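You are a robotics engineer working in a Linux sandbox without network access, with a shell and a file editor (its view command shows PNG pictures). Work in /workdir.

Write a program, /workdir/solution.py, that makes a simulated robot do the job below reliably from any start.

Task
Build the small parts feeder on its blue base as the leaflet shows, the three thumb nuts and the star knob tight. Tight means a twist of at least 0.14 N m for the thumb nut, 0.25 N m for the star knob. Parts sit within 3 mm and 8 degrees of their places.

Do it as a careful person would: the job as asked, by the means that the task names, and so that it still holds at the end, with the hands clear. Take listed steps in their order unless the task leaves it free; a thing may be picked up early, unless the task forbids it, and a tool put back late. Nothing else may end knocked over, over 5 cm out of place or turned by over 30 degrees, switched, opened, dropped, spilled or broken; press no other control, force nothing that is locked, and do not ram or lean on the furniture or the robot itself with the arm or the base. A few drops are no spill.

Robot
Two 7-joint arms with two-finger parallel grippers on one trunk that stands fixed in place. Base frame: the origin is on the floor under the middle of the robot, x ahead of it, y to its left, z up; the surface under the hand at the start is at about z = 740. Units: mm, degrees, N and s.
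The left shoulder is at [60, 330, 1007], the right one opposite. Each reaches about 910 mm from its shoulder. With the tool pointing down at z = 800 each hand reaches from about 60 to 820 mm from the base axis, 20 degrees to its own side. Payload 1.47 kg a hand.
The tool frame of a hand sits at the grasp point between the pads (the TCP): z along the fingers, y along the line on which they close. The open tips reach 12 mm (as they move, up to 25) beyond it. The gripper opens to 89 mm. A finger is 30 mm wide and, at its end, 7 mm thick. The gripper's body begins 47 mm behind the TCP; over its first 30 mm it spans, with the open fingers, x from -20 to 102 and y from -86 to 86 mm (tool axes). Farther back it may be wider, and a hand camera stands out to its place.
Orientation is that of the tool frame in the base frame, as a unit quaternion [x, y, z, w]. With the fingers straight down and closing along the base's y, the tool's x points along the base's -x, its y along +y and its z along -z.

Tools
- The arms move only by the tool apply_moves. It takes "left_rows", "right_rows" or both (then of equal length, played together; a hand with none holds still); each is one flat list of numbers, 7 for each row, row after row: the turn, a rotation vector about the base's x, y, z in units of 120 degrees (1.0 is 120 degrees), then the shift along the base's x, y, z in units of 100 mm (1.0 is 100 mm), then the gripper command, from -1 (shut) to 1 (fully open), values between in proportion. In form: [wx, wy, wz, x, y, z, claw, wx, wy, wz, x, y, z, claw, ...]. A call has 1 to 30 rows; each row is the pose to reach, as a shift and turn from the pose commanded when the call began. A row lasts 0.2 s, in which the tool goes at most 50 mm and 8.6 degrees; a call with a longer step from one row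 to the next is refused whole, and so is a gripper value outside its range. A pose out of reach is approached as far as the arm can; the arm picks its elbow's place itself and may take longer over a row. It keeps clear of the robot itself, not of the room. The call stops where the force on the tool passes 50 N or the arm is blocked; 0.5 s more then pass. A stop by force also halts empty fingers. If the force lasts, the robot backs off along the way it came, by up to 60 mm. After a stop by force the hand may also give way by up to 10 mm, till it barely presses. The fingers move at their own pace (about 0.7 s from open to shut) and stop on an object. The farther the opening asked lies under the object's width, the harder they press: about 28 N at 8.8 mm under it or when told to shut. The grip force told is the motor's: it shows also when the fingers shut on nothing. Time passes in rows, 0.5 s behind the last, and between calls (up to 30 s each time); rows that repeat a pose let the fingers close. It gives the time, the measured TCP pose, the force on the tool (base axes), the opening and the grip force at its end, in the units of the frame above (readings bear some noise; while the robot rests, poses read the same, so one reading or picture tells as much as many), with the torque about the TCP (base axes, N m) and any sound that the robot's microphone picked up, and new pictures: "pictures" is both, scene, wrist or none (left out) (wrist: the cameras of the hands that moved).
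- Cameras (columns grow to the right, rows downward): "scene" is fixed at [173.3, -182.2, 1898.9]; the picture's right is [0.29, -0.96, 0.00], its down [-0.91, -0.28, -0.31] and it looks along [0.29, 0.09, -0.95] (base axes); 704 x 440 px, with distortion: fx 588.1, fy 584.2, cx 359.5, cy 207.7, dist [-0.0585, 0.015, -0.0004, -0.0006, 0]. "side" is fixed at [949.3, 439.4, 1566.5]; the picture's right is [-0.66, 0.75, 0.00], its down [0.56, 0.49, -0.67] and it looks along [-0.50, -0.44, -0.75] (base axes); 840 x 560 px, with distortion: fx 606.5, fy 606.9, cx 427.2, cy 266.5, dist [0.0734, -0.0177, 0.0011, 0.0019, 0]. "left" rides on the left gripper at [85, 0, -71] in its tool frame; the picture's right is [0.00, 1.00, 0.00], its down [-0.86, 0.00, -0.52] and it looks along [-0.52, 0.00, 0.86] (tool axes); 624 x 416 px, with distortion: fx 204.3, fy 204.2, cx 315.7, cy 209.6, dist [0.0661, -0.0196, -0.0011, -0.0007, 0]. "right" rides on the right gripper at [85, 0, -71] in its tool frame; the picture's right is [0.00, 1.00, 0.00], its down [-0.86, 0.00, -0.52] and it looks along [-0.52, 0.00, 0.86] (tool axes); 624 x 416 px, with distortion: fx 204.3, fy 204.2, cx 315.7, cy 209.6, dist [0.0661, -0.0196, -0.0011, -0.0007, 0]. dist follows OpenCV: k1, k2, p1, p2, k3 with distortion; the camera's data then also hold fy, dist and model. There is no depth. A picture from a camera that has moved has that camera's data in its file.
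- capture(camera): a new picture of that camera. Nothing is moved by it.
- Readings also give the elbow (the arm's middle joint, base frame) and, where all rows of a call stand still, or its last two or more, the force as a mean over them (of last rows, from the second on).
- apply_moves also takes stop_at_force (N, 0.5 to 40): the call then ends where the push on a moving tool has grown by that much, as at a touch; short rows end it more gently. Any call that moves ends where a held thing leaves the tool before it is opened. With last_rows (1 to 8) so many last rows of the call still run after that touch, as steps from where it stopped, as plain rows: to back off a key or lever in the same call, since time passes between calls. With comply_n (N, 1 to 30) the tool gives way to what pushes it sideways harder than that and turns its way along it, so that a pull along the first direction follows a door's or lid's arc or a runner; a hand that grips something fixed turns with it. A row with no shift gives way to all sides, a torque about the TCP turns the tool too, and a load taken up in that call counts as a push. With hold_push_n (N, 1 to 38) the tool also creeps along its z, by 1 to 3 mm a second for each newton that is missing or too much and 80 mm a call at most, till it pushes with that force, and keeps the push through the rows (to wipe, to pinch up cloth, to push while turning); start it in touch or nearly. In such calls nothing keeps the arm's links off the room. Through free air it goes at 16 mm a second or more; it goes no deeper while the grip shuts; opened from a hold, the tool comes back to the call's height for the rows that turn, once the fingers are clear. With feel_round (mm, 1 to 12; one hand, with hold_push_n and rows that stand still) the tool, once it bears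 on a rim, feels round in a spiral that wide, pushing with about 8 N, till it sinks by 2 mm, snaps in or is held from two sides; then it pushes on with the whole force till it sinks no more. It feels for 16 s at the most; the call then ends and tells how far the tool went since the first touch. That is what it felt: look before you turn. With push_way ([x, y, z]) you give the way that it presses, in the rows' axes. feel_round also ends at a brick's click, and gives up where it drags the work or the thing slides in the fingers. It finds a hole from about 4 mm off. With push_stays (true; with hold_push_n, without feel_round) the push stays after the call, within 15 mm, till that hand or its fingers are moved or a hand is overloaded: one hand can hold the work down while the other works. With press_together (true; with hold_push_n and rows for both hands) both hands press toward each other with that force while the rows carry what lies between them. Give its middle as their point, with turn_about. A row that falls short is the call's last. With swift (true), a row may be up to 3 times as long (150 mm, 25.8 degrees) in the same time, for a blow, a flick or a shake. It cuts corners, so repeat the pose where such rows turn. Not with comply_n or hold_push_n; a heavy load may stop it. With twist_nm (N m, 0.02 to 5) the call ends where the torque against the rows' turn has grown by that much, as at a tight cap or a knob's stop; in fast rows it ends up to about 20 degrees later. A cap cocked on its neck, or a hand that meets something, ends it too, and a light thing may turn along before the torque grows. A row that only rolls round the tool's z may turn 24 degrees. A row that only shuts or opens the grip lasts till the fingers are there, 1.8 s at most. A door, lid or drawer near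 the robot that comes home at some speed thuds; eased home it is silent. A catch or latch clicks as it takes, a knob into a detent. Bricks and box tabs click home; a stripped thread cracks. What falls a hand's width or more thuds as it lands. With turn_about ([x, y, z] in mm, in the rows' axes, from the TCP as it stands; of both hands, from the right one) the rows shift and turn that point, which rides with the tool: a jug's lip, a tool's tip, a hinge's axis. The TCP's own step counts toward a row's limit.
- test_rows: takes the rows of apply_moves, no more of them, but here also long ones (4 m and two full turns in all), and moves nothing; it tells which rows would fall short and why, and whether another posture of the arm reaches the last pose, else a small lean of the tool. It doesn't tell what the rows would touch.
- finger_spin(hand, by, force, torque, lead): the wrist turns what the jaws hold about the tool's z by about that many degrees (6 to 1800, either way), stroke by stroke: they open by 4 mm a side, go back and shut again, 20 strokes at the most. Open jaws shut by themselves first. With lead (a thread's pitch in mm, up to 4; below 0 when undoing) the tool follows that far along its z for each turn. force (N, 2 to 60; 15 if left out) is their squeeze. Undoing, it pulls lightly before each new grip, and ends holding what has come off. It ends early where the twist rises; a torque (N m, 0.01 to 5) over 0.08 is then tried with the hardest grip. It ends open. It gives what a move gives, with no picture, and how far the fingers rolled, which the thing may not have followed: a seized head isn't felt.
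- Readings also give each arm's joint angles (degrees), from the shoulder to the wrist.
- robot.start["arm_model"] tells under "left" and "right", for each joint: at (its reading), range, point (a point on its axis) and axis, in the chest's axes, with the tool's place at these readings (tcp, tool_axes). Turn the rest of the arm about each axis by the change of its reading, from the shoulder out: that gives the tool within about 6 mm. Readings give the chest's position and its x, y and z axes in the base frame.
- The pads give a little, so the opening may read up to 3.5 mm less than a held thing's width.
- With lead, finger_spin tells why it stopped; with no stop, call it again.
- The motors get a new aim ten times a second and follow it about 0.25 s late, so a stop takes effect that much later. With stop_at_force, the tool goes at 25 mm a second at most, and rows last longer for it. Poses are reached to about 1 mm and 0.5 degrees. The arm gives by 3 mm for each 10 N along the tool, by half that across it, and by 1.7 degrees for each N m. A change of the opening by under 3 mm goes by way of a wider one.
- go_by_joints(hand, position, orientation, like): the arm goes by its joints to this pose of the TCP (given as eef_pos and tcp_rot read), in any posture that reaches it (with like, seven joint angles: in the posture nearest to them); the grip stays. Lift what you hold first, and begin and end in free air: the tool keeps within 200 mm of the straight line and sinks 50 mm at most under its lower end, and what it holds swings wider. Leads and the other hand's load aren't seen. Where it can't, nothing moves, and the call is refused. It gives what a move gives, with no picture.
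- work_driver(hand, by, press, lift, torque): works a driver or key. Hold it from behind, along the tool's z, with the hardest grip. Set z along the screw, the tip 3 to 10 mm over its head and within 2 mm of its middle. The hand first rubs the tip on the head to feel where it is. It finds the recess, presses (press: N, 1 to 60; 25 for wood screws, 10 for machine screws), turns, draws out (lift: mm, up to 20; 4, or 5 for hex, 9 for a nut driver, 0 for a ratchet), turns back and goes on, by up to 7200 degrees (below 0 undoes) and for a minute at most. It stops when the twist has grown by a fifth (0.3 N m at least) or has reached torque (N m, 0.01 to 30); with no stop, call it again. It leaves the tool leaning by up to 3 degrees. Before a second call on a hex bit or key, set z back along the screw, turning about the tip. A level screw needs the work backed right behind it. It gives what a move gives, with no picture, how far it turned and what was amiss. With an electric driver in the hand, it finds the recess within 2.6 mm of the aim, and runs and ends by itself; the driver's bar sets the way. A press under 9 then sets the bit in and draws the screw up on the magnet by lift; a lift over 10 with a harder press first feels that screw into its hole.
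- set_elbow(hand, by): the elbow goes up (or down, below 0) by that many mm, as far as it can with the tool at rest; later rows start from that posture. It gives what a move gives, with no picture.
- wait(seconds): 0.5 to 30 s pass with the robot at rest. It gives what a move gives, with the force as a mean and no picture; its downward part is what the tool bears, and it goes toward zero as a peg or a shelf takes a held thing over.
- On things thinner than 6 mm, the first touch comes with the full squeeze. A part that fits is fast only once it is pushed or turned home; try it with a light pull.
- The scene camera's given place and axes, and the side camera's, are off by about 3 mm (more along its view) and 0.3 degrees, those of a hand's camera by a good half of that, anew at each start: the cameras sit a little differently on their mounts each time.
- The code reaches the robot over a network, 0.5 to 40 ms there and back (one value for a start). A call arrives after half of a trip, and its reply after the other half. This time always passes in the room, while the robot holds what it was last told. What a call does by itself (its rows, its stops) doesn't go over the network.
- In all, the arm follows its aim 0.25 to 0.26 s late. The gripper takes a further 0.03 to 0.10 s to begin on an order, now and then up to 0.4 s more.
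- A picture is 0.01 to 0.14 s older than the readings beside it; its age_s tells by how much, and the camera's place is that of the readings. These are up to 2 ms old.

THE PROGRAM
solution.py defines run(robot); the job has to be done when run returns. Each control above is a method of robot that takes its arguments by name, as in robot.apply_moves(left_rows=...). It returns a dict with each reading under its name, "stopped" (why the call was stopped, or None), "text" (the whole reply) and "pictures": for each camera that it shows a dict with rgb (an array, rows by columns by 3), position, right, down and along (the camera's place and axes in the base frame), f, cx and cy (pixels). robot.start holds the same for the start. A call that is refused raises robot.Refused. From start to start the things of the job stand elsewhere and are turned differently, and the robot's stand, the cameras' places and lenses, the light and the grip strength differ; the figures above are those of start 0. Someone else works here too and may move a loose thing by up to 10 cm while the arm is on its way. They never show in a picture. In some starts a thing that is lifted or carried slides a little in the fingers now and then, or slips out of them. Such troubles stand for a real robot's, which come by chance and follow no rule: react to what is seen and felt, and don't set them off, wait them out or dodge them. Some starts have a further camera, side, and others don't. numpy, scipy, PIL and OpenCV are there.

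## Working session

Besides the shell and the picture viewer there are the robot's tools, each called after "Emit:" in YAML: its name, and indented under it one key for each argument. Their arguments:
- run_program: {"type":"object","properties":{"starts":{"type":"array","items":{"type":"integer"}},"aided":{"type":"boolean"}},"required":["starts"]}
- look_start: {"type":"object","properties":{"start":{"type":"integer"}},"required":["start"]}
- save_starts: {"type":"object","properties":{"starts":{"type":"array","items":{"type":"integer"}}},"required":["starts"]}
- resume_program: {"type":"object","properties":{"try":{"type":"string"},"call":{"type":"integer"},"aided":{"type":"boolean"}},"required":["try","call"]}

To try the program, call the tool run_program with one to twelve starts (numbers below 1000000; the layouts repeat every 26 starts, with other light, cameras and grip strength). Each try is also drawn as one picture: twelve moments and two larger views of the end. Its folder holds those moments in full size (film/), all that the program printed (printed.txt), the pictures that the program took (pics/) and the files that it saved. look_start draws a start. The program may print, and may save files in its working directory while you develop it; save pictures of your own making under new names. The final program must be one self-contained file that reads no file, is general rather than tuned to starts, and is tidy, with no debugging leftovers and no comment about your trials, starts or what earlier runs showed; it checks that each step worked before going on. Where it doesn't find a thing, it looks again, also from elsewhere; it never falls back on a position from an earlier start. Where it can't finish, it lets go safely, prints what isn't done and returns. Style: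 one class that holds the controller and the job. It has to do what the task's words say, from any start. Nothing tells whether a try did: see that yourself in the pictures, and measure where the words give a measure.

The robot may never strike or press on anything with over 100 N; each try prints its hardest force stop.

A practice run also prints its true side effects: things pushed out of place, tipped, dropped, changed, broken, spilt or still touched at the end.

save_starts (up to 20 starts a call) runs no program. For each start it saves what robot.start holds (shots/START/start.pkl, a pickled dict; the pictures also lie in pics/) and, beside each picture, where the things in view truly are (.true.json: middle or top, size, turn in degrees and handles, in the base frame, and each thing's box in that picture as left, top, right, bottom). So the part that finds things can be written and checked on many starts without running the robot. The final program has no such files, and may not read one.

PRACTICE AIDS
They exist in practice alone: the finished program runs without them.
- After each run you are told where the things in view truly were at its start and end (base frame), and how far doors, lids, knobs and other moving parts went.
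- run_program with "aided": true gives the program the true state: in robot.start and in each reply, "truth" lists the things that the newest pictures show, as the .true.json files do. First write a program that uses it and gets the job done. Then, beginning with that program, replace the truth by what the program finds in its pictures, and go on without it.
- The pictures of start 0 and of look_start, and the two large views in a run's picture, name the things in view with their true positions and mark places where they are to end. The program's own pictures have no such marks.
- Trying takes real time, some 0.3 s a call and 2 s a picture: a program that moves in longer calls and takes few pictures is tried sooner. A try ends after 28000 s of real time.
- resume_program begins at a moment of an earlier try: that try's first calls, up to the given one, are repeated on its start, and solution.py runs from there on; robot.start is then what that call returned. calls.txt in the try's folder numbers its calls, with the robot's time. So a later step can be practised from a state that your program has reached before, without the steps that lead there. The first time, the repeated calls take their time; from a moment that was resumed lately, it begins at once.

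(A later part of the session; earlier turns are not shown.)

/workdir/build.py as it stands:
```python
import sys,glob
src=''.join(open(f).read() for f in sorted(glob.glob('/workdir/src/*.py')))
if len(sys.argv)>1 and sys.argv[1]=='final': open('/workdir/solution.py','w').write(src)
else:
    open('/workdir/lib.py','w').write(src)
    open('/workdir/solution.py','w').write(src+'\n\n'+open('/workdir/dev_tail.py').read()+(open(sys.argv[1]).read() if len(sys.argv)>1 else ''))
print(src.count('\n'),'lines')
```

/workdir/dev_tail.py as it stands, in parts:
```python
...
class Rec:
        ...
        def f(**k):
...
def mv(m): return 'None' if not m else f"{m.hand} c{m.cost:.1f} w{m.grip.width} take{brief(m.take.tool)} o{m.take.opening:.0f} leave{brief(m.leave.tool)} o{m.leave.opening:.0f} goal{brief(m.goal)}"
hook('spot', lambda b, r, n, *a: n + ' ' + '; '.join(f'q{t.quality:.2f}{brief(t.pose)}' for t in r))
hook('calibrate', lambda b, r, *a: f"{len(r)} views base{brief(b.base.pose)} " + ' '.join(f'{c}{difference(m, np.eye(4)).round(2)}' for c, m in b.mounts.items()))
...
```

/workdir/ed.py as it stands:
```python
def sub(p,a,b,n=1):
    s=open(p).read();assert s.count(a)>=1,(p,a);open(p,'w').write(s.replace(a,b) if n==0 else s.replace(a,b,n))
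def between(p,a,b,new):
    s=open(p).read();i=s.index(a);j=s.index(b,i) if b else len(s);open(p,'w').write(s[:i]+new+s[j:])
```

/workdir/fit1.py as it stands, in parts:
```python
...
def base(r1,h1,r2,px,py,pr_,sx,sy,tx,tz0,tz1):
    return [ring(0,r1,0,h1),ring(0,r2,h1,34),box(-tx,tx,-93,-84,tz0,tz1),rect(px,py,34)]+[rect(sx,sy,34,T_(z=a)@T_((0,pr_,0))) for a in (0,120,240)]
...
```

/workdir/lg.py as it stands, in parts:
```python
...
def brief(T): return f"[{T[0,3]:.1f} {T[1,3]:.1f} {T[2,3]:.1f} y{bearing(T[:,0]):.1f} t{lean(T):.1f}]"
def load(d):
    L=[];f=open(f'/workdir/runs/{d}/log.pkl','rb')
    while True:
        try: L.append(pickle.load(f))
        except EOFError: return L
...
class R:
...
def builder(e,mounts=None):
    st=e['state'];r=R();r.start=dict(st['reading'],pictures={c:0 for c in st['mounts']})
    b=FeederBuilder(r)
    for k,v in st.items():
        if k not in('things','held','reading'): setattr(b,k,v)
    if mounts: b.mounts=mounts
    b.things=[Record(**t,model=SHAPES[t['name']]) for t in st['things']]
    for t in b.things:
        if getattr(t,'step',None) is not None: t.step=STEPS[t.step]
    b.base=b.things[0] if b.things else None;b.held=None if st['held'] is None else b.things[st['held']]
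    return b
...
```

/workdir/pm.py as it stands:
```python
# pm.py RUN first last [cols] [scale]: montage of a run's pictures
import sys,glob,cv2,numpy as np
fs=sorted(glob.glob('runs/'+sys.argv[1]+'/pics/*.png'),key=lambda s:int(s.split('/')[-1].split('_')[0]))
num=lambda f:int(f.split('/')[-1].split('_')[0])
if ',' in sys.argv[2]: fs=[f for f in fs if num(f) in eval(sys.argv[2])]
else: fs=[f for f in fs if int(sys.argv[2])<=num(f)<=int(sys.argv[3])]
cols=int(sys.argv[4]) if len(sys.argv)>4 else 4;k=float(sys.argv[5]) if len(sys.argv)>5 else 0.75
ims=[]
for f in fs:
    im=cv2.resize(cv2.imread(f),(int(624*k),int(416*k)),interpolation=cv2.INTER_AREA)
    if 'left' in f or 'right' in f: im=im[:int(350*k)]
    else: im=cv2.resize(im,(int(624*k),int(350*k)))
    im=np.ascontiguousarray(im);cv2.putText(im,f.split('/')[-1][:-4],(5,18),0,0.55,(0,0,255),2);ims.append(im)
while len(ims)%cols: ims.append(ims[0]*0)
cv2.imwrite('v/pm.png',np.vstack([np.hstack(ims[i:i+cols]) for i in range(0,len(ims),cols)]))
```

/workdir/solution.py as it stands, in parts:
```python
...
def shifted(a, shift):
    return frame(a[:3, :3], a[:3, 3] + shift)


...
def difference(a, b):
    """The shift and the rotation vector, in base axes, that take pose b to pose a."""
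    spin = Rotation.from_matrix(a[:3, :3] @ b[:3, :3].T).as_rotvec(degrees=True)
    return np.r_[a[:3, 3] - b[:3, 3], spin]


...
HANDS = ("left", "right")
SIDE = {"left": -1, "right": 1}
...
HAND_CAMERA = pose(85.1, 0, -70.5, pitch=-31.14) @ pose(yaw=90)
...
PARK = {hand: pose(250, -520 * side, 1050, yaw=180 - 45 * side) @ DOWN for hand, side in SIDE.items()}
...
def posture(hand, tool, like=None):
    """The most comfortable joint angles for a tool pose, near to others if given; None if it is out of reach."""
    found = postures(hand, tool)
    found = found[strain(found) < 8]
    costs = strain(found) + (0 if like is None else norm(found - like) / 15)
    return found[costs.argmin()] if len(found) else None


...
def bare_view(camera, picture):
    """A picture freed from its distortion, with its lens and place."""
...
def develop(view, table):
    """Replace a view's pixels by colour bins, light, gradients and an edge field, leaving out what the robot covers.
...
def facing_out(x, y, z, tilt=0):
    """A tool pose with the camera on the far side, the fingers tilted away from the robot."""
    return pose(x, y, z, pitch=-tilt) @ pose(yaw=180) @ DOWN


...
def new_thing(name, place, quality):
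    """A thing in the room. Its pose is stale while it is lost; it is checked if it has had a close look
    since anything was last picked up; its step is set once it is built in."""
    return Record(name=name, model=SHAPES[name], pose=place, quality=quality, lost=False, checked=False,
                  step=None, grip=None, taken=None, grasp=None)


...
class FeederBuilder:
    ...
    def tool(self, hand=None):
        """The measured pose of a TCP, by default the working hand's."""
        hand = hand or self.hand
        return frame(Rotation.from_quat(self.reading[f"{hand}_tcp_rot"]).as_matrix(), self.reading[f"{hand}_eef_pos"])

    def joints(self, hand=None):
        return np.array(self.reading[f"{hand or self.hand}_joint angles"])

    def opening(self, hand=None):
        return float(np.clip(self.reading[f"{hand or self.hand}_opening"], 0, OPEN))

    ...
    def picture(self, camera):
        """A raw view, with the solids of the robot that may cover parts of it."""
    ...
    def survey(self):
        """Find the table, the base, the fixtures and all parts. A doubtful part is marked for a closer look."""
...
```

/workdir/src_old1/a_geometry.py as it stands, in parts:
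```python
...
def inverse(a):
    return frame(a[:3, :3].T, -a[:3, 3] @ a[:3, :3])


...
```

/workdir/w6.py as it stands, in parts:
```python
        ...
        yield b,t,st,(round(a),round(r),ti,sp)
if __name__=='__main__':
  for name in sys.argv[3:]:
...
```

View /workdir/v/pm.png

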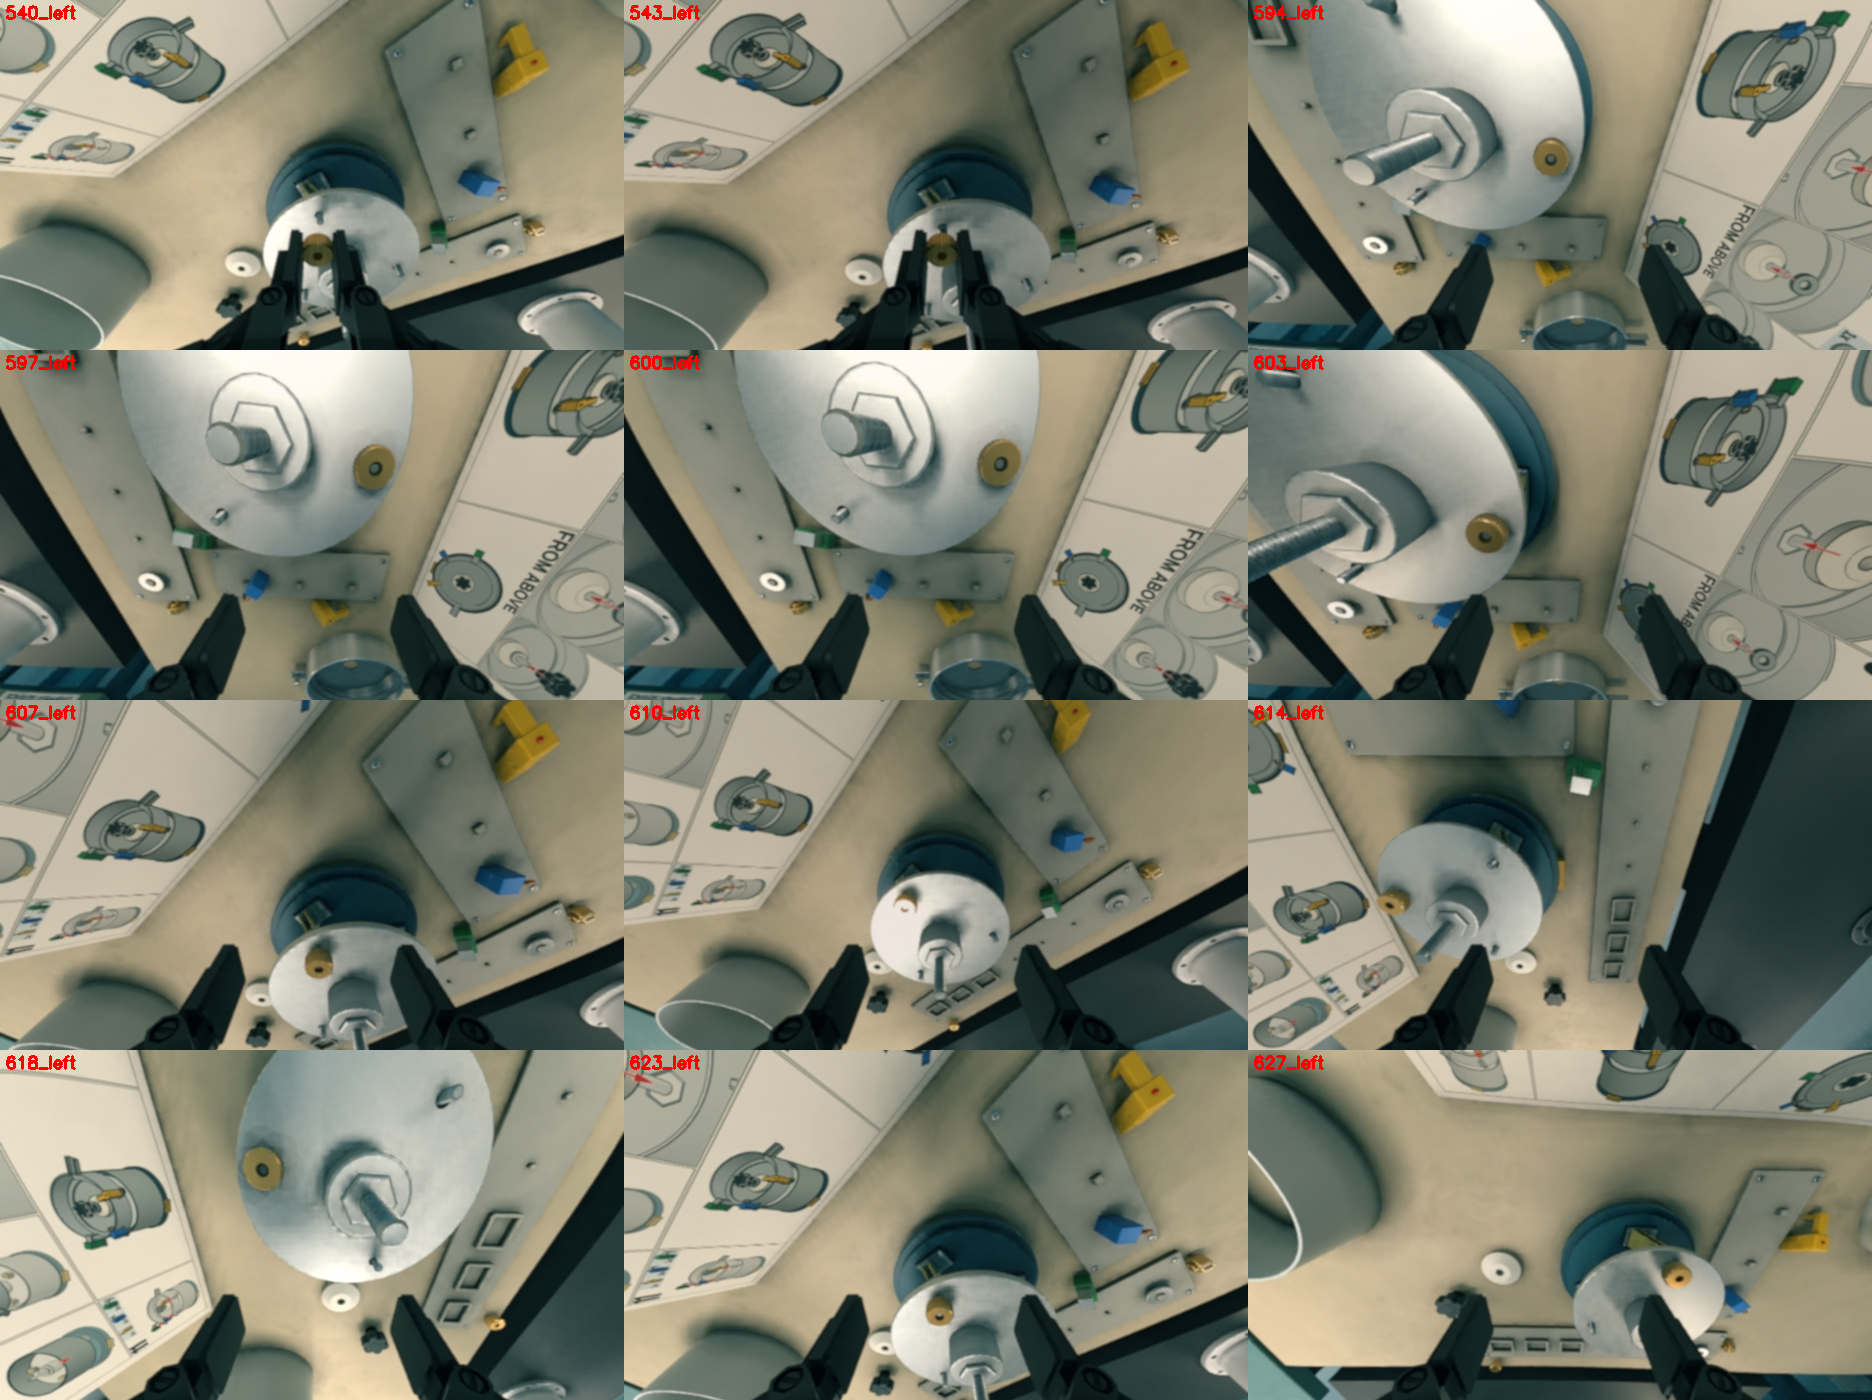

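```bash
cd /workdir && export OMP_NUM_THREADS=1 OPENBLAS_NUM_THREADS=1 && python3 build.py >/dev/null && cp final_023.py solution.py && cat > off.py <<'E'
# offline builder fed by a final run's pics/
from lg import *
import glob,json
class Off(FeederBuilder):
    def __init__(s,run):
        s.files={int(f.split('/')[-1].split('_')[0]):f for f in glob.glob(f'/workdir/runs/{run}/pics/*.png') if '/000_' not in f}
        s.order=sorted(s.files);s.at=0
        cams={s.cam(n) for n in s.order}
        st={'pictures':{c:0 for c in ('scene','right','left','side') if c in cams}}
        for h in HANDS:
            st[h+'_eef_pos']=PARK[h][:3,3];st[h+'_tcp_rot']=Rotation.from_matrix(PARK[h][:3,:3]).as_quat();st[h+'_opening']=89;st[h+'_joint angles']=posture(h,PARK[h])
        r=R();r.start=st;super().__init__(r);s.offset={}
        for h in HANDS:
            own=[n for n in s.order if s.cam(n)==h][:2]
            s.offset[h]=np.mean([facing_out(x,-SIDE[h]*y,945,t)[:3,3]-s.implied(n)[:3,3] for n,(x,y,t) in zip(own,[(340,400,0),(400,130,15)])],0)
    def cam(s,n): return s.files[n].split('_')[-1][:-4]
    def pic(s,n): return dict(json.load(open(s.files[n][:-3]+'json')),rgb=cv2.imread(s.files[n])[...,::-1].copy())
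    def implied(s,n): return bare_view('x',s.pic(n)).given@inverse(HAND_CAMERA)
    def raw(s,n,opening=89):
        c=s.cam(n);s.reading=dict(s.robot.start)
        if c in HANDS:
            T=shifted(s.implied(n),s.offset[c]);s.reading[c+'_eef_pos']=T[:3,3];s.reading[c+'_tcp_rot']=Rotation.from_matrix(T[:3,:3]).as_quat();s.reading[c+'_opening']=opening
        s.robot.capture=lambda camera:dict(pictures={c:s.pic(n)})
        v=s.picture(c);v.raw=v.rgb;v.n=n;return v
    def views(s,*ns): return [develop(v,s.tints[v.camera]) for v in map(s.raw,ns)]
    def span(s,a,b): return s.views(*[n for n in s.order if a<=n<=b])
    def next(s): s.at+=1;return s.raw(s.order[s.at-1])
    def use(s,h): s.hand=h
    def visit(s,*a): return s.cam(s.order[s.at])==s.hand
    def snap(s): v=s.next();return develop(v,s.tints[v.camera])
    def sweep(s,places):
        V=[s.next()]
        while V[-1].camera in HANDS or s.cam(s.order[s.at]) not in HANDS: V.append(s.next())
        s.last=V;return V
    def spot(s,name,*a,**k):
        r=super().spot(name,*a,**k)
        if not os.environ.get('QUIET'): print('spot',name,'; '.join(f'q{t.quality:.2f}{brief(t.pose)}' for t in r[:5]))
        return r
def surveyed(run):
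    p=f'/workdir/v/off_{run}.pkl';b=Off(run)
    if not os.path.exists(p):
        b.survey();pickle.dump((b.mounts,b.tints,b.area,[(t.name,t.pose,t.quality,t.lost) for t in b.things],[v.n for v in b.last]),open(p,'wb'))
    b.mounts,b.tints,b.area,T,b.over=pickle.load(open(p,'rb'));b.things=[new_thing(*t[:3]) for t in T];b.base=b.things[0]
    b.doubtful=[t[0] for t in T if t[3]]
    return b
if __name__=='__main__':
    for run in sys.argv[1:]:
        b=surveyed(run);print(run,b.offset,b.tints,brief(b.base.pose),b.doubtful,{c:difference(m,np.eye(4)).round(2) for c,m in b.mounts.items()})
E
python3 off.py 023_start107 > o1.txt 2>&1 & python3 off.py 023_start121 > o2.txt 2>&1; wait; cut -c1-420 o1.txt o2.txt
```

```text
spot feeder base q1.24[524.8 -12.9 740.3 y-93.5 t0.2]
spot leaflet q0.91[773.9 -20.5 740.1 y1.4 t0.1]; q0.49[314.7 -38.5 740.1 y0.1 t0.2]
spot leaflet q1.00[767.5 -23.9 740.9 y2.0 t0.2]
spot drive cover q1.00[697.9 413.0 740.5 y-0.1 t0.4]; q0.16[849.9 -59.7 740.1 y14.7 t0.1]
spot feeder bowl q1.03[557.2 -410.3 740.2 y15.3 t0.1]
spot drive plate q1.30[409.9 314.0 740.1 y100.4 t0.1]; q0.24[552.7 -400.8 740.1 y42.8 t0.1]
spot holders q0.92[391.1 -154.8 740.2 y-0.1 t0.3]; q0.04[277.6 187.6 740.2 y1.1 t0.2]; q-0.04[210.4 589.0 740.4 y-0.9 t0.1]
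spot magnet coil q1.08[674.2 256.2 740.1 y98.3 t0.1]
spot spring pack q0.57[552.2 241.2 740.1 y7.3 t0.4]; q0.57[429.1 116.2 748.1 y25.2 t0.2]; q0.55[695.9 135.8 740.1 y28.2 t0.2]; q-0.09[350.5 -26.1 816.7 y-179.7 t152.3]; q-0.32[342.2 -211.6 809.7 y-115.2 t144.4]
spot light gate q1.17[680.4 -44.2 740.0 y-149.5 t0.1]
spot track wiper q0.95[432.4 -234.4 740.0 y-170.1 t0.1]; q-0.70[786.1 -112.1 773.0 y135.5 t0.0]
spot air jet q0.84[577.3 -240.0 740.0 y-116.9 t0.0]; q-0.93[596.3 -192.2 787.1 y-20.6 t119.5]
spot thumb nut q1.24[348.8 -216.0 740.0 y-36.5 t0.0]; q1.23[647.1 105.2 740.0 y-96.1 t0.0]; q0.98[347.9 -13.1 743.8 y-173.9 t43.0]; q-0.51[774.6 -169.0 763.0 y-52.5 t90.0]
spot centre cone q0.22[789.7 -203.3 788.6 y178.0 t145.0]; q-0.10[779.4 -94.3 766.0 y-179.2 t180.0]; q-0.23[936.6 111.6 777.8 y-107.3 t75.3]; q-0.26[924.6 154.2 752.2 y149.1 t180.0]; q-0.28[954.2 -261.5 767.1 y5.1 t90.0]
spot star knob q0.40[498.4 143.6 740.0 y27.9 t0.0]; q0.35[613.6 -457.4 763.7 y119.5 t97.5]; q-0.06[307.5 54.8 783.5 y158.3 t93.6]; q-0.06[616.2 -466.9 744.2 y-56.9 t26.3]; q-0.11[501.3 -432.7 756.7 y-83.9 t81.1]
spot clamp washer q0.75[392.2 -154.7 756.0 y-7.6 t0.1]
023_start107 {'left': array([-0.34, -0.59, -0.1 ]), 'right': array([0.02, 0.79, 0.92])} {'scene': array([155., 155., 134.]), 'right': array([156. , 157. , 139.5]), 'left': array([250.5, 252.5, 235.5]), 'side': array([123., 131., 117.])} [522.9 -12.8 740.0 y-93.5 t0.2] ['centre cone', 'star knob'] {'scene': array([ 0.3 ,  0.56,  0.5 , -0.19,  0.09,  0.03]), 'right': array([0., 0., 0., 0., 0., 0.]), 'left': array([ 0.3
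spot feeder base q1.41[467.0 -89.9 740.5 y-92.4 t0.4]
spot leaflet q0.80[637.0 -97.0 740.8 y-1.4 t0.2]
spot leaflet q1.12[634.5 -98.4 742.8 y-1.5 t0.7]
spot drive cover q1.44[567.9 282.7 740.6 y-4.0 t0.4]; q0.28[760.4 -140.2 740.0 y12.9 t0.0]
spot feeder bowl q0.95[567.4 -441.6 740.2 y0.3 t0.1]; q0.12[942.7 401.5 740.0 y64.4 t0.0]; q0.03[874.1 -700.7 740.0 y-136.8 t0.0]; q-0.00[891.2 -583.0 740.0 y18.3 t0.0]; q-0.04[297.7 330.2 740.1 y-64.8 t0.1]
spot drive plate q2.09[304.1 330.6 740.1 y109.8 t0.1]; q-0.27[571.6 -468.0 740.0 y132.3 t0.0]
spot holders q1.03[293.6 -253.7 740.8 y0.1 t0.2]
spot magnet coil q1.03[561.9 84.7 740.0 y150.5 t0.0]; q-0.16[861.2 -589.6 750.8 y119.6 t0.0]
spot spring pack q0.64[270.3 178.8 740.0 y-128.9 t0.1]; q0.53[232.4 -35.4 751.5 y20.1 t90.2]; q0.37[226.5 -223.0 740.0 y-61.2 t0.1]
spot light gate q1.18[501.1 -293.1 745.2 y-6.3 t30.4]; q-0.54[282.3 -130.8 740.6 y-121.2 t34.1]
spot track wiper q0.99[340.5 -191.2 752.0 y83.3 t87.8]; q-0.67[670.7 -205.9 773.7 y-109.7 t52.8]
spot air jet q1.08[425.2 -246.8 748.0 y-130.7 t0.1]
spot thumb nut q1.66[293.6 -133.6 748.0 y3.4 t0.0]; q1.10[225.3 115.2 740.0 y-178.3 t0.0]; q0.76[308.1 -312.9 749.5 y131.2 t90.0]; q0.16[534.8 -299.3 756.8 y-79.4 t130.0]; q-0.13[490.2 -302.1 749.5 y-143.0 t90.0]
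spot centre cone q1.31[453.2 76.8 740.0 y-2.8 t0.1]
spot star knob q0.73[397.5 152.5 740.0 y-5.9 t0.1]; q0.43[198.3 337.0 774.1 y156.7 t127.9]; q0.29[193.3 -62.4 746.8 y49.1 t46.0]; q0.19[198.9 -367.2 774.1 y-155.7 t128.7]; q0.19[204.7 72.4 740.0 y30.6 t0.0]
spot clamp washer q0.79[294.1 -254.5 756.0 y0.2 t0.1]
023_start121 {'left': array([0.91, 0.25, 0.3 ]), 'right': array([-0.2 , -0.23,  0.93])} {'scene': array([186., 179., 151.]), 'right': array([181. , 161.5, 135. ]), 'left': array([171.5, 156.5, 125.5]), 'side': array([183., 180., 152.])} [469.1 -91.6 740.0 y-92.5 t0.4] [] {'scene': array([ 0.37, -0.54, -4.19,  0.23,  0.11,  0.05]), 'right': array([0., 0., 0., 0., 0., 0.]), 'left': array([-0.25,  0.52, -5.88,  0.04, -0
```

```bash
cd /workdir && export OMP_NUM_THREADS=1 OPENBLAS_NUM_THREADS=1 && python3 - <<'E'
from ed import *
sub('off.py',"s.last=V;return V","s.last=V;s.hand=[v.camera for v in V if v.camera in HANDS][-1];return V")
E
rm v/off_*; python3 off.py 023_start107 > o1.txt 2>&1 & python3 off.py 023_start121 > o2.txt 2>&1; wait; grep -h -E "cone|knob|^023" o1.txt o2.txt | cut -c1-700; python3 pm.py 023_start107 13,16,71,74,78,81,123,130,690,706,785,791 0 3 1
```

```text
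spot centre cone q0.22[786.7 -206.1 790.0 y176.1 t145.0]; q0.17[787.2 -195.7 767.1 y-1.9 t90.0]; q0.01[770.3 -94.1 770.3 y-176.1 t90.0]; q-0.10[944.8 153.5 765.7 y-18.4 t135.2]; q-0.21[936.3 -243.1 767.1 y-167.7 t90.0]
spot star knob q0.57[498.0 144.8 740.0 y28.7 t0.1]; q0.30[302.9 -222.6 776.9 y-154.3 t128.6]; q0.23[614.7 -461.3 746.9 y-54.3 t46.3]; q0.22[614.1 -459.1 762.4 y121.4 t93.6]; q0.07[505.5 -439.5 755.7 y-98.4 t77.6]
023_start107 {'left': array([-0.34, -0.59, -0.1 ]), 'right': array([0.02, 0.79, 0.92])} {'scene': array([155., 155., 134.]), 'right': array([156. , 157. , 139.5]), 'left': array([250.5, 252.5, 235.5]), 'side': array([123., 131., 117.])} [522.9 -12.8 740.0 y-93.5 t0.2] ['centre cone'] {'scene': array([ 0.29,  0.56,  0.47, -0.2 ,  0.08,  0.02]), 'right': array([ 0.38, -1.26, -1.78,  0.03, -0.19,  0.1 ]), 'left': array([ 0.24,  0.67,  2.33, -0.1 ,  0.1 ,  0.1 ]), 'side': array([0., 0., 0., 0., 0., 0.])}
spot centre cone q1.50[454.3 77.7 740.1 y176.5 t0.2]
spot star knob q0.70[396.5 153.2 740.0 y-125.8 t0.1]; q0.26[190.0 -49.0 748.3 y-54.7 t58.8]; q0.23[224.3 173.6 768.1 y-16.2 t106.4]; q0.19[202.5 75.0 744.1 y-54.9 t25.5]; q0.17[191.4 -187.7 746.8 y41.4 t46.0]
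023_start121 {'left': array([0.91, 0.25, 0.3 ]), 'right': array([-0.2 , -0.23,  0.93])} {'scene': array([186., 179., 151.]), 'right': array([181. , 161.5, 135. ]), 'left': array([171.5, 156.5, 125.5]), 'side': array([183., 180., 152.])} [468.6 -91.3 740.0 y-92.2 t0.2] [] {'scene': array([ 0.36, -0.43, -4.6 ,  0.21,  0.1 ,  0.02]), 'right': array([ 0.73, -0.86, -0.58,  0.1 ,  0.08,  0.06]), 'left': array([-0.09,  0.61, -4.95,  0.  , -0.09, -0.11]), 'side': array([ 0.03, -0.36,  1.1 , -0.02,  0.03,  0.03])}
```

View /workdir/v/pm.png

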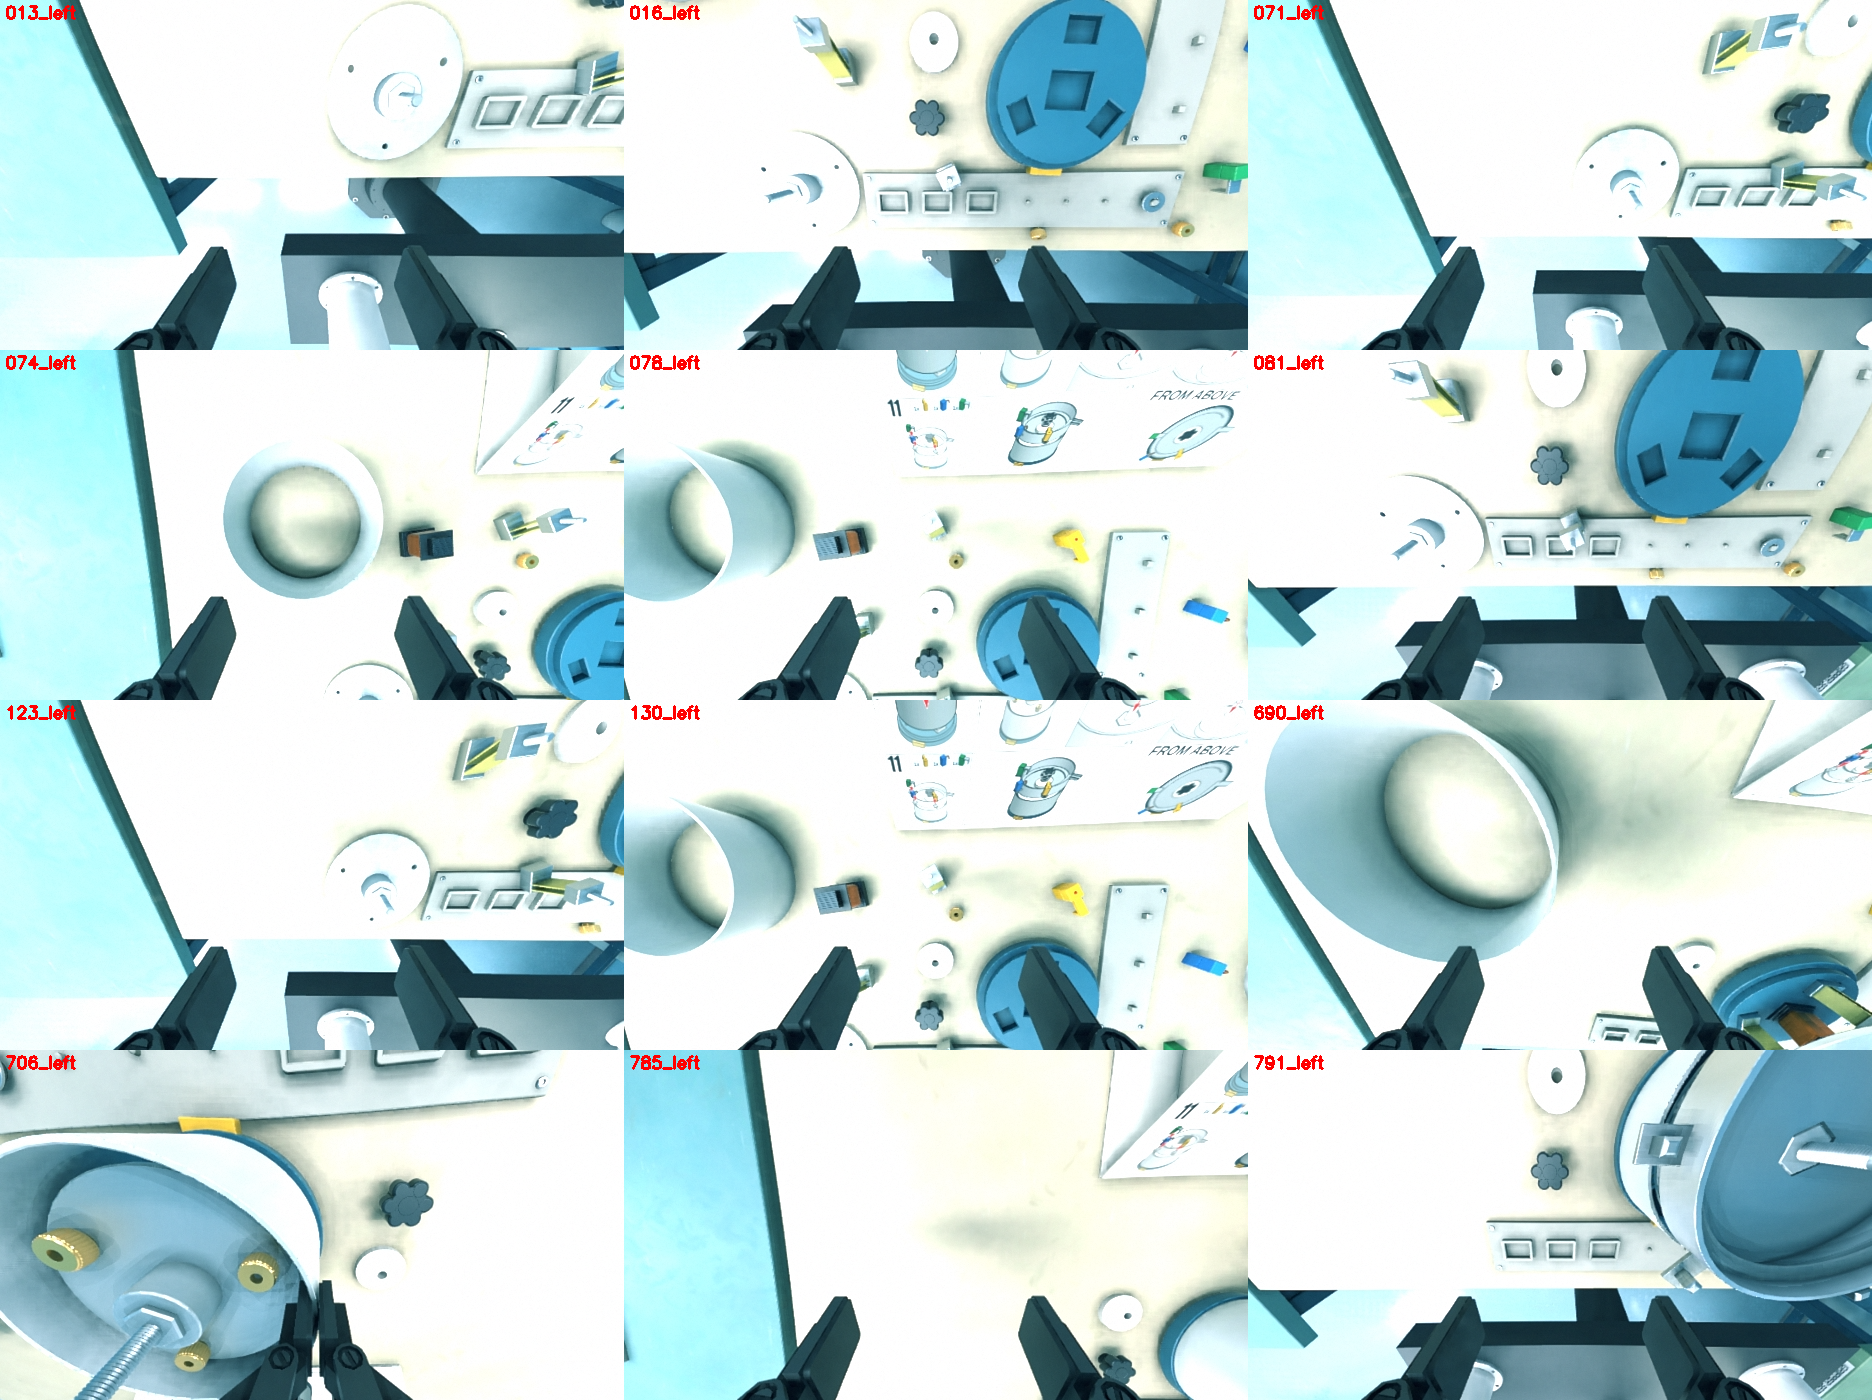

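```bash
cd /workdir; ls; wc -l src/*.py; cat src/c_camera.py
```

```text
ba.py
ba0.py
before_wrap.py
boot.py
boot0.pkl
boot1.pkl
build.py
caltest.py
collect_main.py
dbg1.py
dev_tail.py
ds.py
e1.py
ed.py
ei.py
endm.py
es.py
es2.py
ev.py
exp_curve.py
exp_push.py
final_022.py
final_023.py
fit0.py
fit1.py
fit2.pkl
fit2.py
fit3.py
fit4.pkl
fit4.py
fit5.pkl
fit5.py
fit6.py
geo.py
inject.py
inject2.py
k1.py
k2.py
k3.py
leaf.py
learn.py
lg.py
lib.py
lib0.py
mock.py
mon.log
mon.sh
mont.py
o1.txt
o2.txt
off.py
ortho.py
pics
plantest.py
pm.py
q1.py
q2.py
q3.py
q4.py
q5.py
q6.py
replay.py
resume.py
runs
short.py
shots
show1.py
solution.py
speed.py
src
src_old1
src_old2
src_old3
src_old4
src_old5
src_old6
src_old7
src_old8
start0
sv.py
t1.py
t2.py
t3.py
t4.py
t5.py
t6.py
t7.py
tr.py
tt.py
tv.py
v
vdev.py
w1.py
w2.py
w3.py
w4.py
w5.py
w6.py
wrap.py
x1.py
x10.py
x11.py
x12.py
x2.py
x3.py
x4.py
x5.py
x6.py
x7.py
x8.py
x9.py
y1.py
y2.py
y3.py
y4.py
y5.py
y6.py
y7.py
y8.py
y9.py
z1.py
z2.py
z3.py
   364 src/a_geometry.py
   151 src/b_arm.py
   173 src/c_camera.py
   370 src/d_search.py
   209 src/e_job.py
   209 src/m_motion.py
   223 src/n_look.py
   143 src/o_plan.py
   341 src/p_work.py
  2183 total


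# ---------------------------------------------------------------- pictures

FAINT_EDGE = 0.015
STORED = 8000
BINS = np.array([24, 48, 56])
FINE_COLOUR = np.array([3, 0.25, 0.15], np.float32)
COLOUR_SPAN = np.arcsinh(np.array([(-2.6, -1.8, -1.6), (0.9, 1.0, 1.0)], np.float32) / FINE_COLOUR)


def colour_votes():
    """For each material and colour bin, how much that colour speaks for it (1) or against it (-1).
    The bins are finest near the table's colour; bin 0 is for pixels that show the robot."""
    axes = [middles(low, high, (high - low) / count)[0] for low, high, count in zip(*COLOUR_SPAN, BINS)]
    colours = np.sinh(np.stack(np.meshgrid(*axes, indexing="ij"), -1).reshape(-1, 3)) * FINE_COLOUR
    density = []
    for row in COLOURS.values():
        spread = np.zeros((3, 3))
        spread[np.tril_indices(3)] = row[3:9]
        misfit = norm((colours - row[:3]) @ inverse(spread).T) ** 2
        density.append((1 + misfit / 5) ** -4 / np.linalg.det(spread))
    shares = np.array([row[9] for row in COLOURS.values()])
    anything = shares @ density / shares.sum() + 0.2
    votes = np.tanh(np.log(np.array(density) / anything) / 2)
    return np.c_[np.zeros(len(votes)), votes].astype(np.float32)


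VOTES = colour_votes()


def project(view, points):
    """The columns, rows and depths at which a view shows points of the base frame."""
    x, y, z = np.moveaxis((points - view.pose[:3, 3]) @ (view.pose[:3, :3] @ view.lens.T), -1, 0)
    depth = np.maximum(z, 1)
    return x / depth, y / depth, depth


def sample(image, columns, rows, method=cv2.INTER_NEAREST):
    """An image's values at the pixels; zero outside it."""
    if columns.size == 0:
        return np.zeros(columns.shape + image.shape[2:], image.dtype)
    tables = (np.asarray(table, np.float32).reshape(-1, columns.shape[-1]) for table in (columns, rows))
    return cv2.remap(image, *tables, method).reshape(columns.shape + image.shape[2:])


def bare_view(camera, picture):
    """A picture freed from its distortion, with its lens and place."""
    axes = Rotation.from_matrix(np.array([picture[key] for key in ("right", "down", "along")]).T).as_matrix()
    given, rgb = frame(axes, picture["position"]), picture["rgb"]
    lens = np.array([(picture["f"], 0, picture["cx"]), (0, picture.get("fy", picture["f"]), picture["cy"]), (0, 0, 1)])
    tables = cv2.initUndistortRectifyMap(lens, np.array(picture.get("dist", [0] * 5), float), None, lens,
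                                         rgb.shape[1::-1], cv2.CV_32F)
    return Record(camera=camera, given=given, pose=given, lens=lens, focal=lens[0, 0],
                  rgb=cv2.remap(rgb, *tables, cv2.INTER_LANCZOS4, borderMode=cv2.BORDER_REPLICATE),
                  free=cv2.remap(np.ones(rgb.shape[:2], np.uint8), *tables, cv2.INTER_NEAREST))


def grid_over(area, step, height=0):
    return np.stack(np.meshgrid(*(np.arange(a, b + 0.1, step) for a, b in np.transpose(area)), [height]), -1)[:, :, 0]


def table_colour(view):
    """The colour of the table top as this camera shows it."""
    middle = grid_over([(280, -450), (750, 450)], 8, TABLE)
    colours = sample(view.rgb, *project(view, middle)[:2]).reshape(-1, 3).astype(float)
    colours = colours[colours[:, 1] > 50]
    warmth = colours[:, 0] / (colours[:, 2] + 1)
    return np.median(colours[warmth > np.percentile(warmth, 55)], 0)


def uncovered(view, solids):
    """1 where none of the solids shows in the picture, else 0."""
    size = view.free.shape[::-1]
    grid = grid_over([(1.5, 1.5), size], 4, 1)
    far = apply(view.pose, unit(grid.reshape(-1, 3) @ inverse(view.lens).T) * 2000)
    covered = hidden(solids, far, view.pose[:3, 3], shrink=-1).reshape(grid.shape[:2])
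    return 1 - cv2.resize(covered.astype(np.uint8), size, interpolation=cv2.INTER_NEAREST)


def develop(view, table):
    """Replace a view's pixels by colour bins, light, gradients and an edge field, leaving out what the robot covers.
    Colours are brightness, redness and blueness against the table's, as logarithms."""
    view.free *= uncovered(view, view.covers)
    smooth = cv2.GaussianBlur(view.rgb.astype(np.float32), (0, 0), 0.6) / table.astype(np.float32)
    red, green, blue = cv2.split(np.log(smooth + np.float32(0.05)))
    features = green, red - green, blue - green
    bins = [np.clip((np.arcsinh(feature / fine) - low) / (high - low) * int(count), 0, int(count) - 1).astype(np.uint16)
            for feature, fine, low, high, count in zip(features, FINE_COLOUR, *COLOUR_SPAN, BINS)]
    view.bins = (1 + (bins[0] * int(BINS[1]) + bins[1]) * int(BINS[2]) + bins[2]) * view.free
    light = sum(cv2.split(smooth)) / 3
    level = cv2.blur(light, (9, 9))[..., None] + 0.2
    dx, dy = (cv2.Sobel(smooth, -1, i, 1 - i, scale=1 / 8) / level for i in (1, 0))
    cosine, sine = (dot(dx, dx) - dot(dy, dy)) / 3, dot(dx, dy) * 2 / 3
    strength = np.sqrt(cv2.magnitude(cosine, sine)) + 1e-6
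    crisp = (strength - cv2.blur(cv2.erode(strength, np.ones((5, 5))), (5, 5))).clip(0) ** 2
    gain = view.free * crisp / (crisp + FAINT_EDGE ** 2) / cv2.dilate(strength, np.ones((3, 3))) ** 2
    view.dx, view.dy, field = ((part * STORED).astype(np.int16)
                               for part in (dx, dy, cv2.merge([cosine * gain, sine * gain])))
    view.fields, view.light, view.rgb = {0: field}, (120 * light).clip(0, 255).astype(np.uint8) * view.free, None
    return view


def edge_field(view, columns, rows, blur):
    """At pixels: edge strength times the cosine and sine of twice its direction, spread over about blur pixels."""
    sigma = 0 if blur < 0.85 else 2 ** round(np.log2(blur))
    shrink = max(sigma, 1)
    if sigma not in view.fields:
        field = cv2.GaussianBlur(view.fields[0].astype(np.float32), (0, 0), sigma)
        field = field[::shrink, ::shrink] * (1 + sigma ** 2) ** 0.5
        view.fields[sigma] = (field / np.maximum(norm(field)[..., None] / (0.6 * STORED), 1)).astype(np.int16)
    return sample(view.fields[sigma], columns / shrink, rows / shrink, cv2.INTER_LINEAR) * np.float32(1 / STORED)


def find_edges(view, points, directions, reach):
    """For points on a model's edges: the picture's normal there, the way along it to the
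    nearest edge that runs alike, and how sure that is. Reach is in pixels."""
    pixels = np.array(project(view, points)[:2])
    tangent = unit((np.array(project(view, points + directions)[:2]) - pixels).T).T
    normal = np.array([-tangent[1], tangent[0]])
    offsets = np.linspace(-2 * reach - 1, 2 * reach + 1, 8 + 2 * round(2.5 * reach))
    probes = (pixels[..., None] + normal[..., None] * offsets).astype(np.float32)
    dx, dy = (sample(image, *probes, cv2.INTER_CUBIC if reach < 2 else cv2.INTER_LINEAR)
              for image in (view.dx, view.dy))
    across, along = (norm(dx * x + dy * y) for x, y in np.float32([normal, tangent])[..., None, None] / STORED)
    left, middle, right = across[:, :-2], across[:, 1:-1], across[:, 2:]
    peak = (middle >= left) & (middle > right)
    curvature = np.maximum(2 * middle - left - right, 1e-9)
    fine = offsets[1:-1] + (offsets[1] - offsets[0]) * peak * (right - left) / (2 * curvature)
    strength = np.maximum(middle - 2 * along[:, 1:-1], 0) * peak * sample(view.free, *probes)[:, 1:-1]
    weight = strength / (strength + 3 * FAINT_EDGE) * np.exp(-0.5 * (fine / reach) ** 2)
    best = np.arange(len(points)), weight.argmax(1)
    return normal.T, fine[best], weight[best]


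def refine(model, start, views, reaches, leeway, blockers=(), mounts=None, pivot=None):
    """Fit a model's pose to the edges in the views, searching so many mm from them round by round.
    Leeway is how far it is expected to lie from the start (mm and degrees in the axes of the
    pivot, by default its centre). Given the cameras' mounts, it corrects these as well."""
    cameras = sorted({view.camera for view in views}) if mounts else []
    prior = 1 / np.r_[leeway, [2, 2, 4, 0.25, 0.25, 0.25] * len(cameras)] ** 2
    pivot, total = pose(*model.centre) if pivot is None else pivot, np.zeros(len(prior))
    for round_, reach in enumerate(reaches):
        place = start @ pivot @ twist(total[:6]) @ inverse(pivot)
        if round_ % 3 == 0:
            shown = [seen_edges(model, apply(inverse(place), view.pose[:3, 3]), blockers, place) for view in views]
        normal_matrix, pull = np.diag(prior), -prior * total
        for view, edges in zip(views, shown):
            stride = 1 + len(edges) // 250 * int(reach > 1)
            edges = edges[::stride]
            points = apply(place, edges[:, :3])
            local = apply(inverse(view.pose), points)
            depth = np.maximum(local[:, 2:], 20)
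            scale = view.focal / depth.mean() if len(depth) else 1
            pixels = np.clip(reach * scale, 0.7, 6)
            normal, miss, weight = find_edges(view, points, edges[:, 3:6] @ place[:3, :3].T, pixels)
            slope = np.c_[normal, -dot(normal, local[:, :2]) / depth[:, 0]] * view.focal / depth
            own = slope @ view.pose[:3, :3].T @ (place @ pivot)[:3, :3]
            jacobian = np.zeros((len(points), len(prior)))
            jacobian[:, :6] = np.c_[own, np.radians(np.cross(apply(inverse(pivot), edges[:, :3]), own))]
            if cameras:
                first = 6 + 6 * cameras.index(view.camera)
                jacobian[:, first:first + 6] = -np.c_[slope, np.radians(np.cross(local, slope))]
            weight = weight * stride * np.minimum(edges[:, 6] * scale / 3, 1) / (1 + (2 * miss / pixels) ** 2)
            normal_matrix += jacobian.T @ (jacobian * weight[:, None])
            pull += jacobian.T @ (miss * weight)
        total += np.linalg.solve(normal_matrix, pull)
        for view in views if cameras else ():
            first = 6 + 6 * cameras.index(view.camera)
            view.pose = view.given @ mounts[view.camera] @ twist(total[first:first + 6])
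    for camera, change in zip(cameras, total[6:].reshape(-1, 6)):
        mounts[camera] = mounts[camera] @ twist(change)
    return start @ pivot @ twist(total[:6]) @ inverse(pivot)
```

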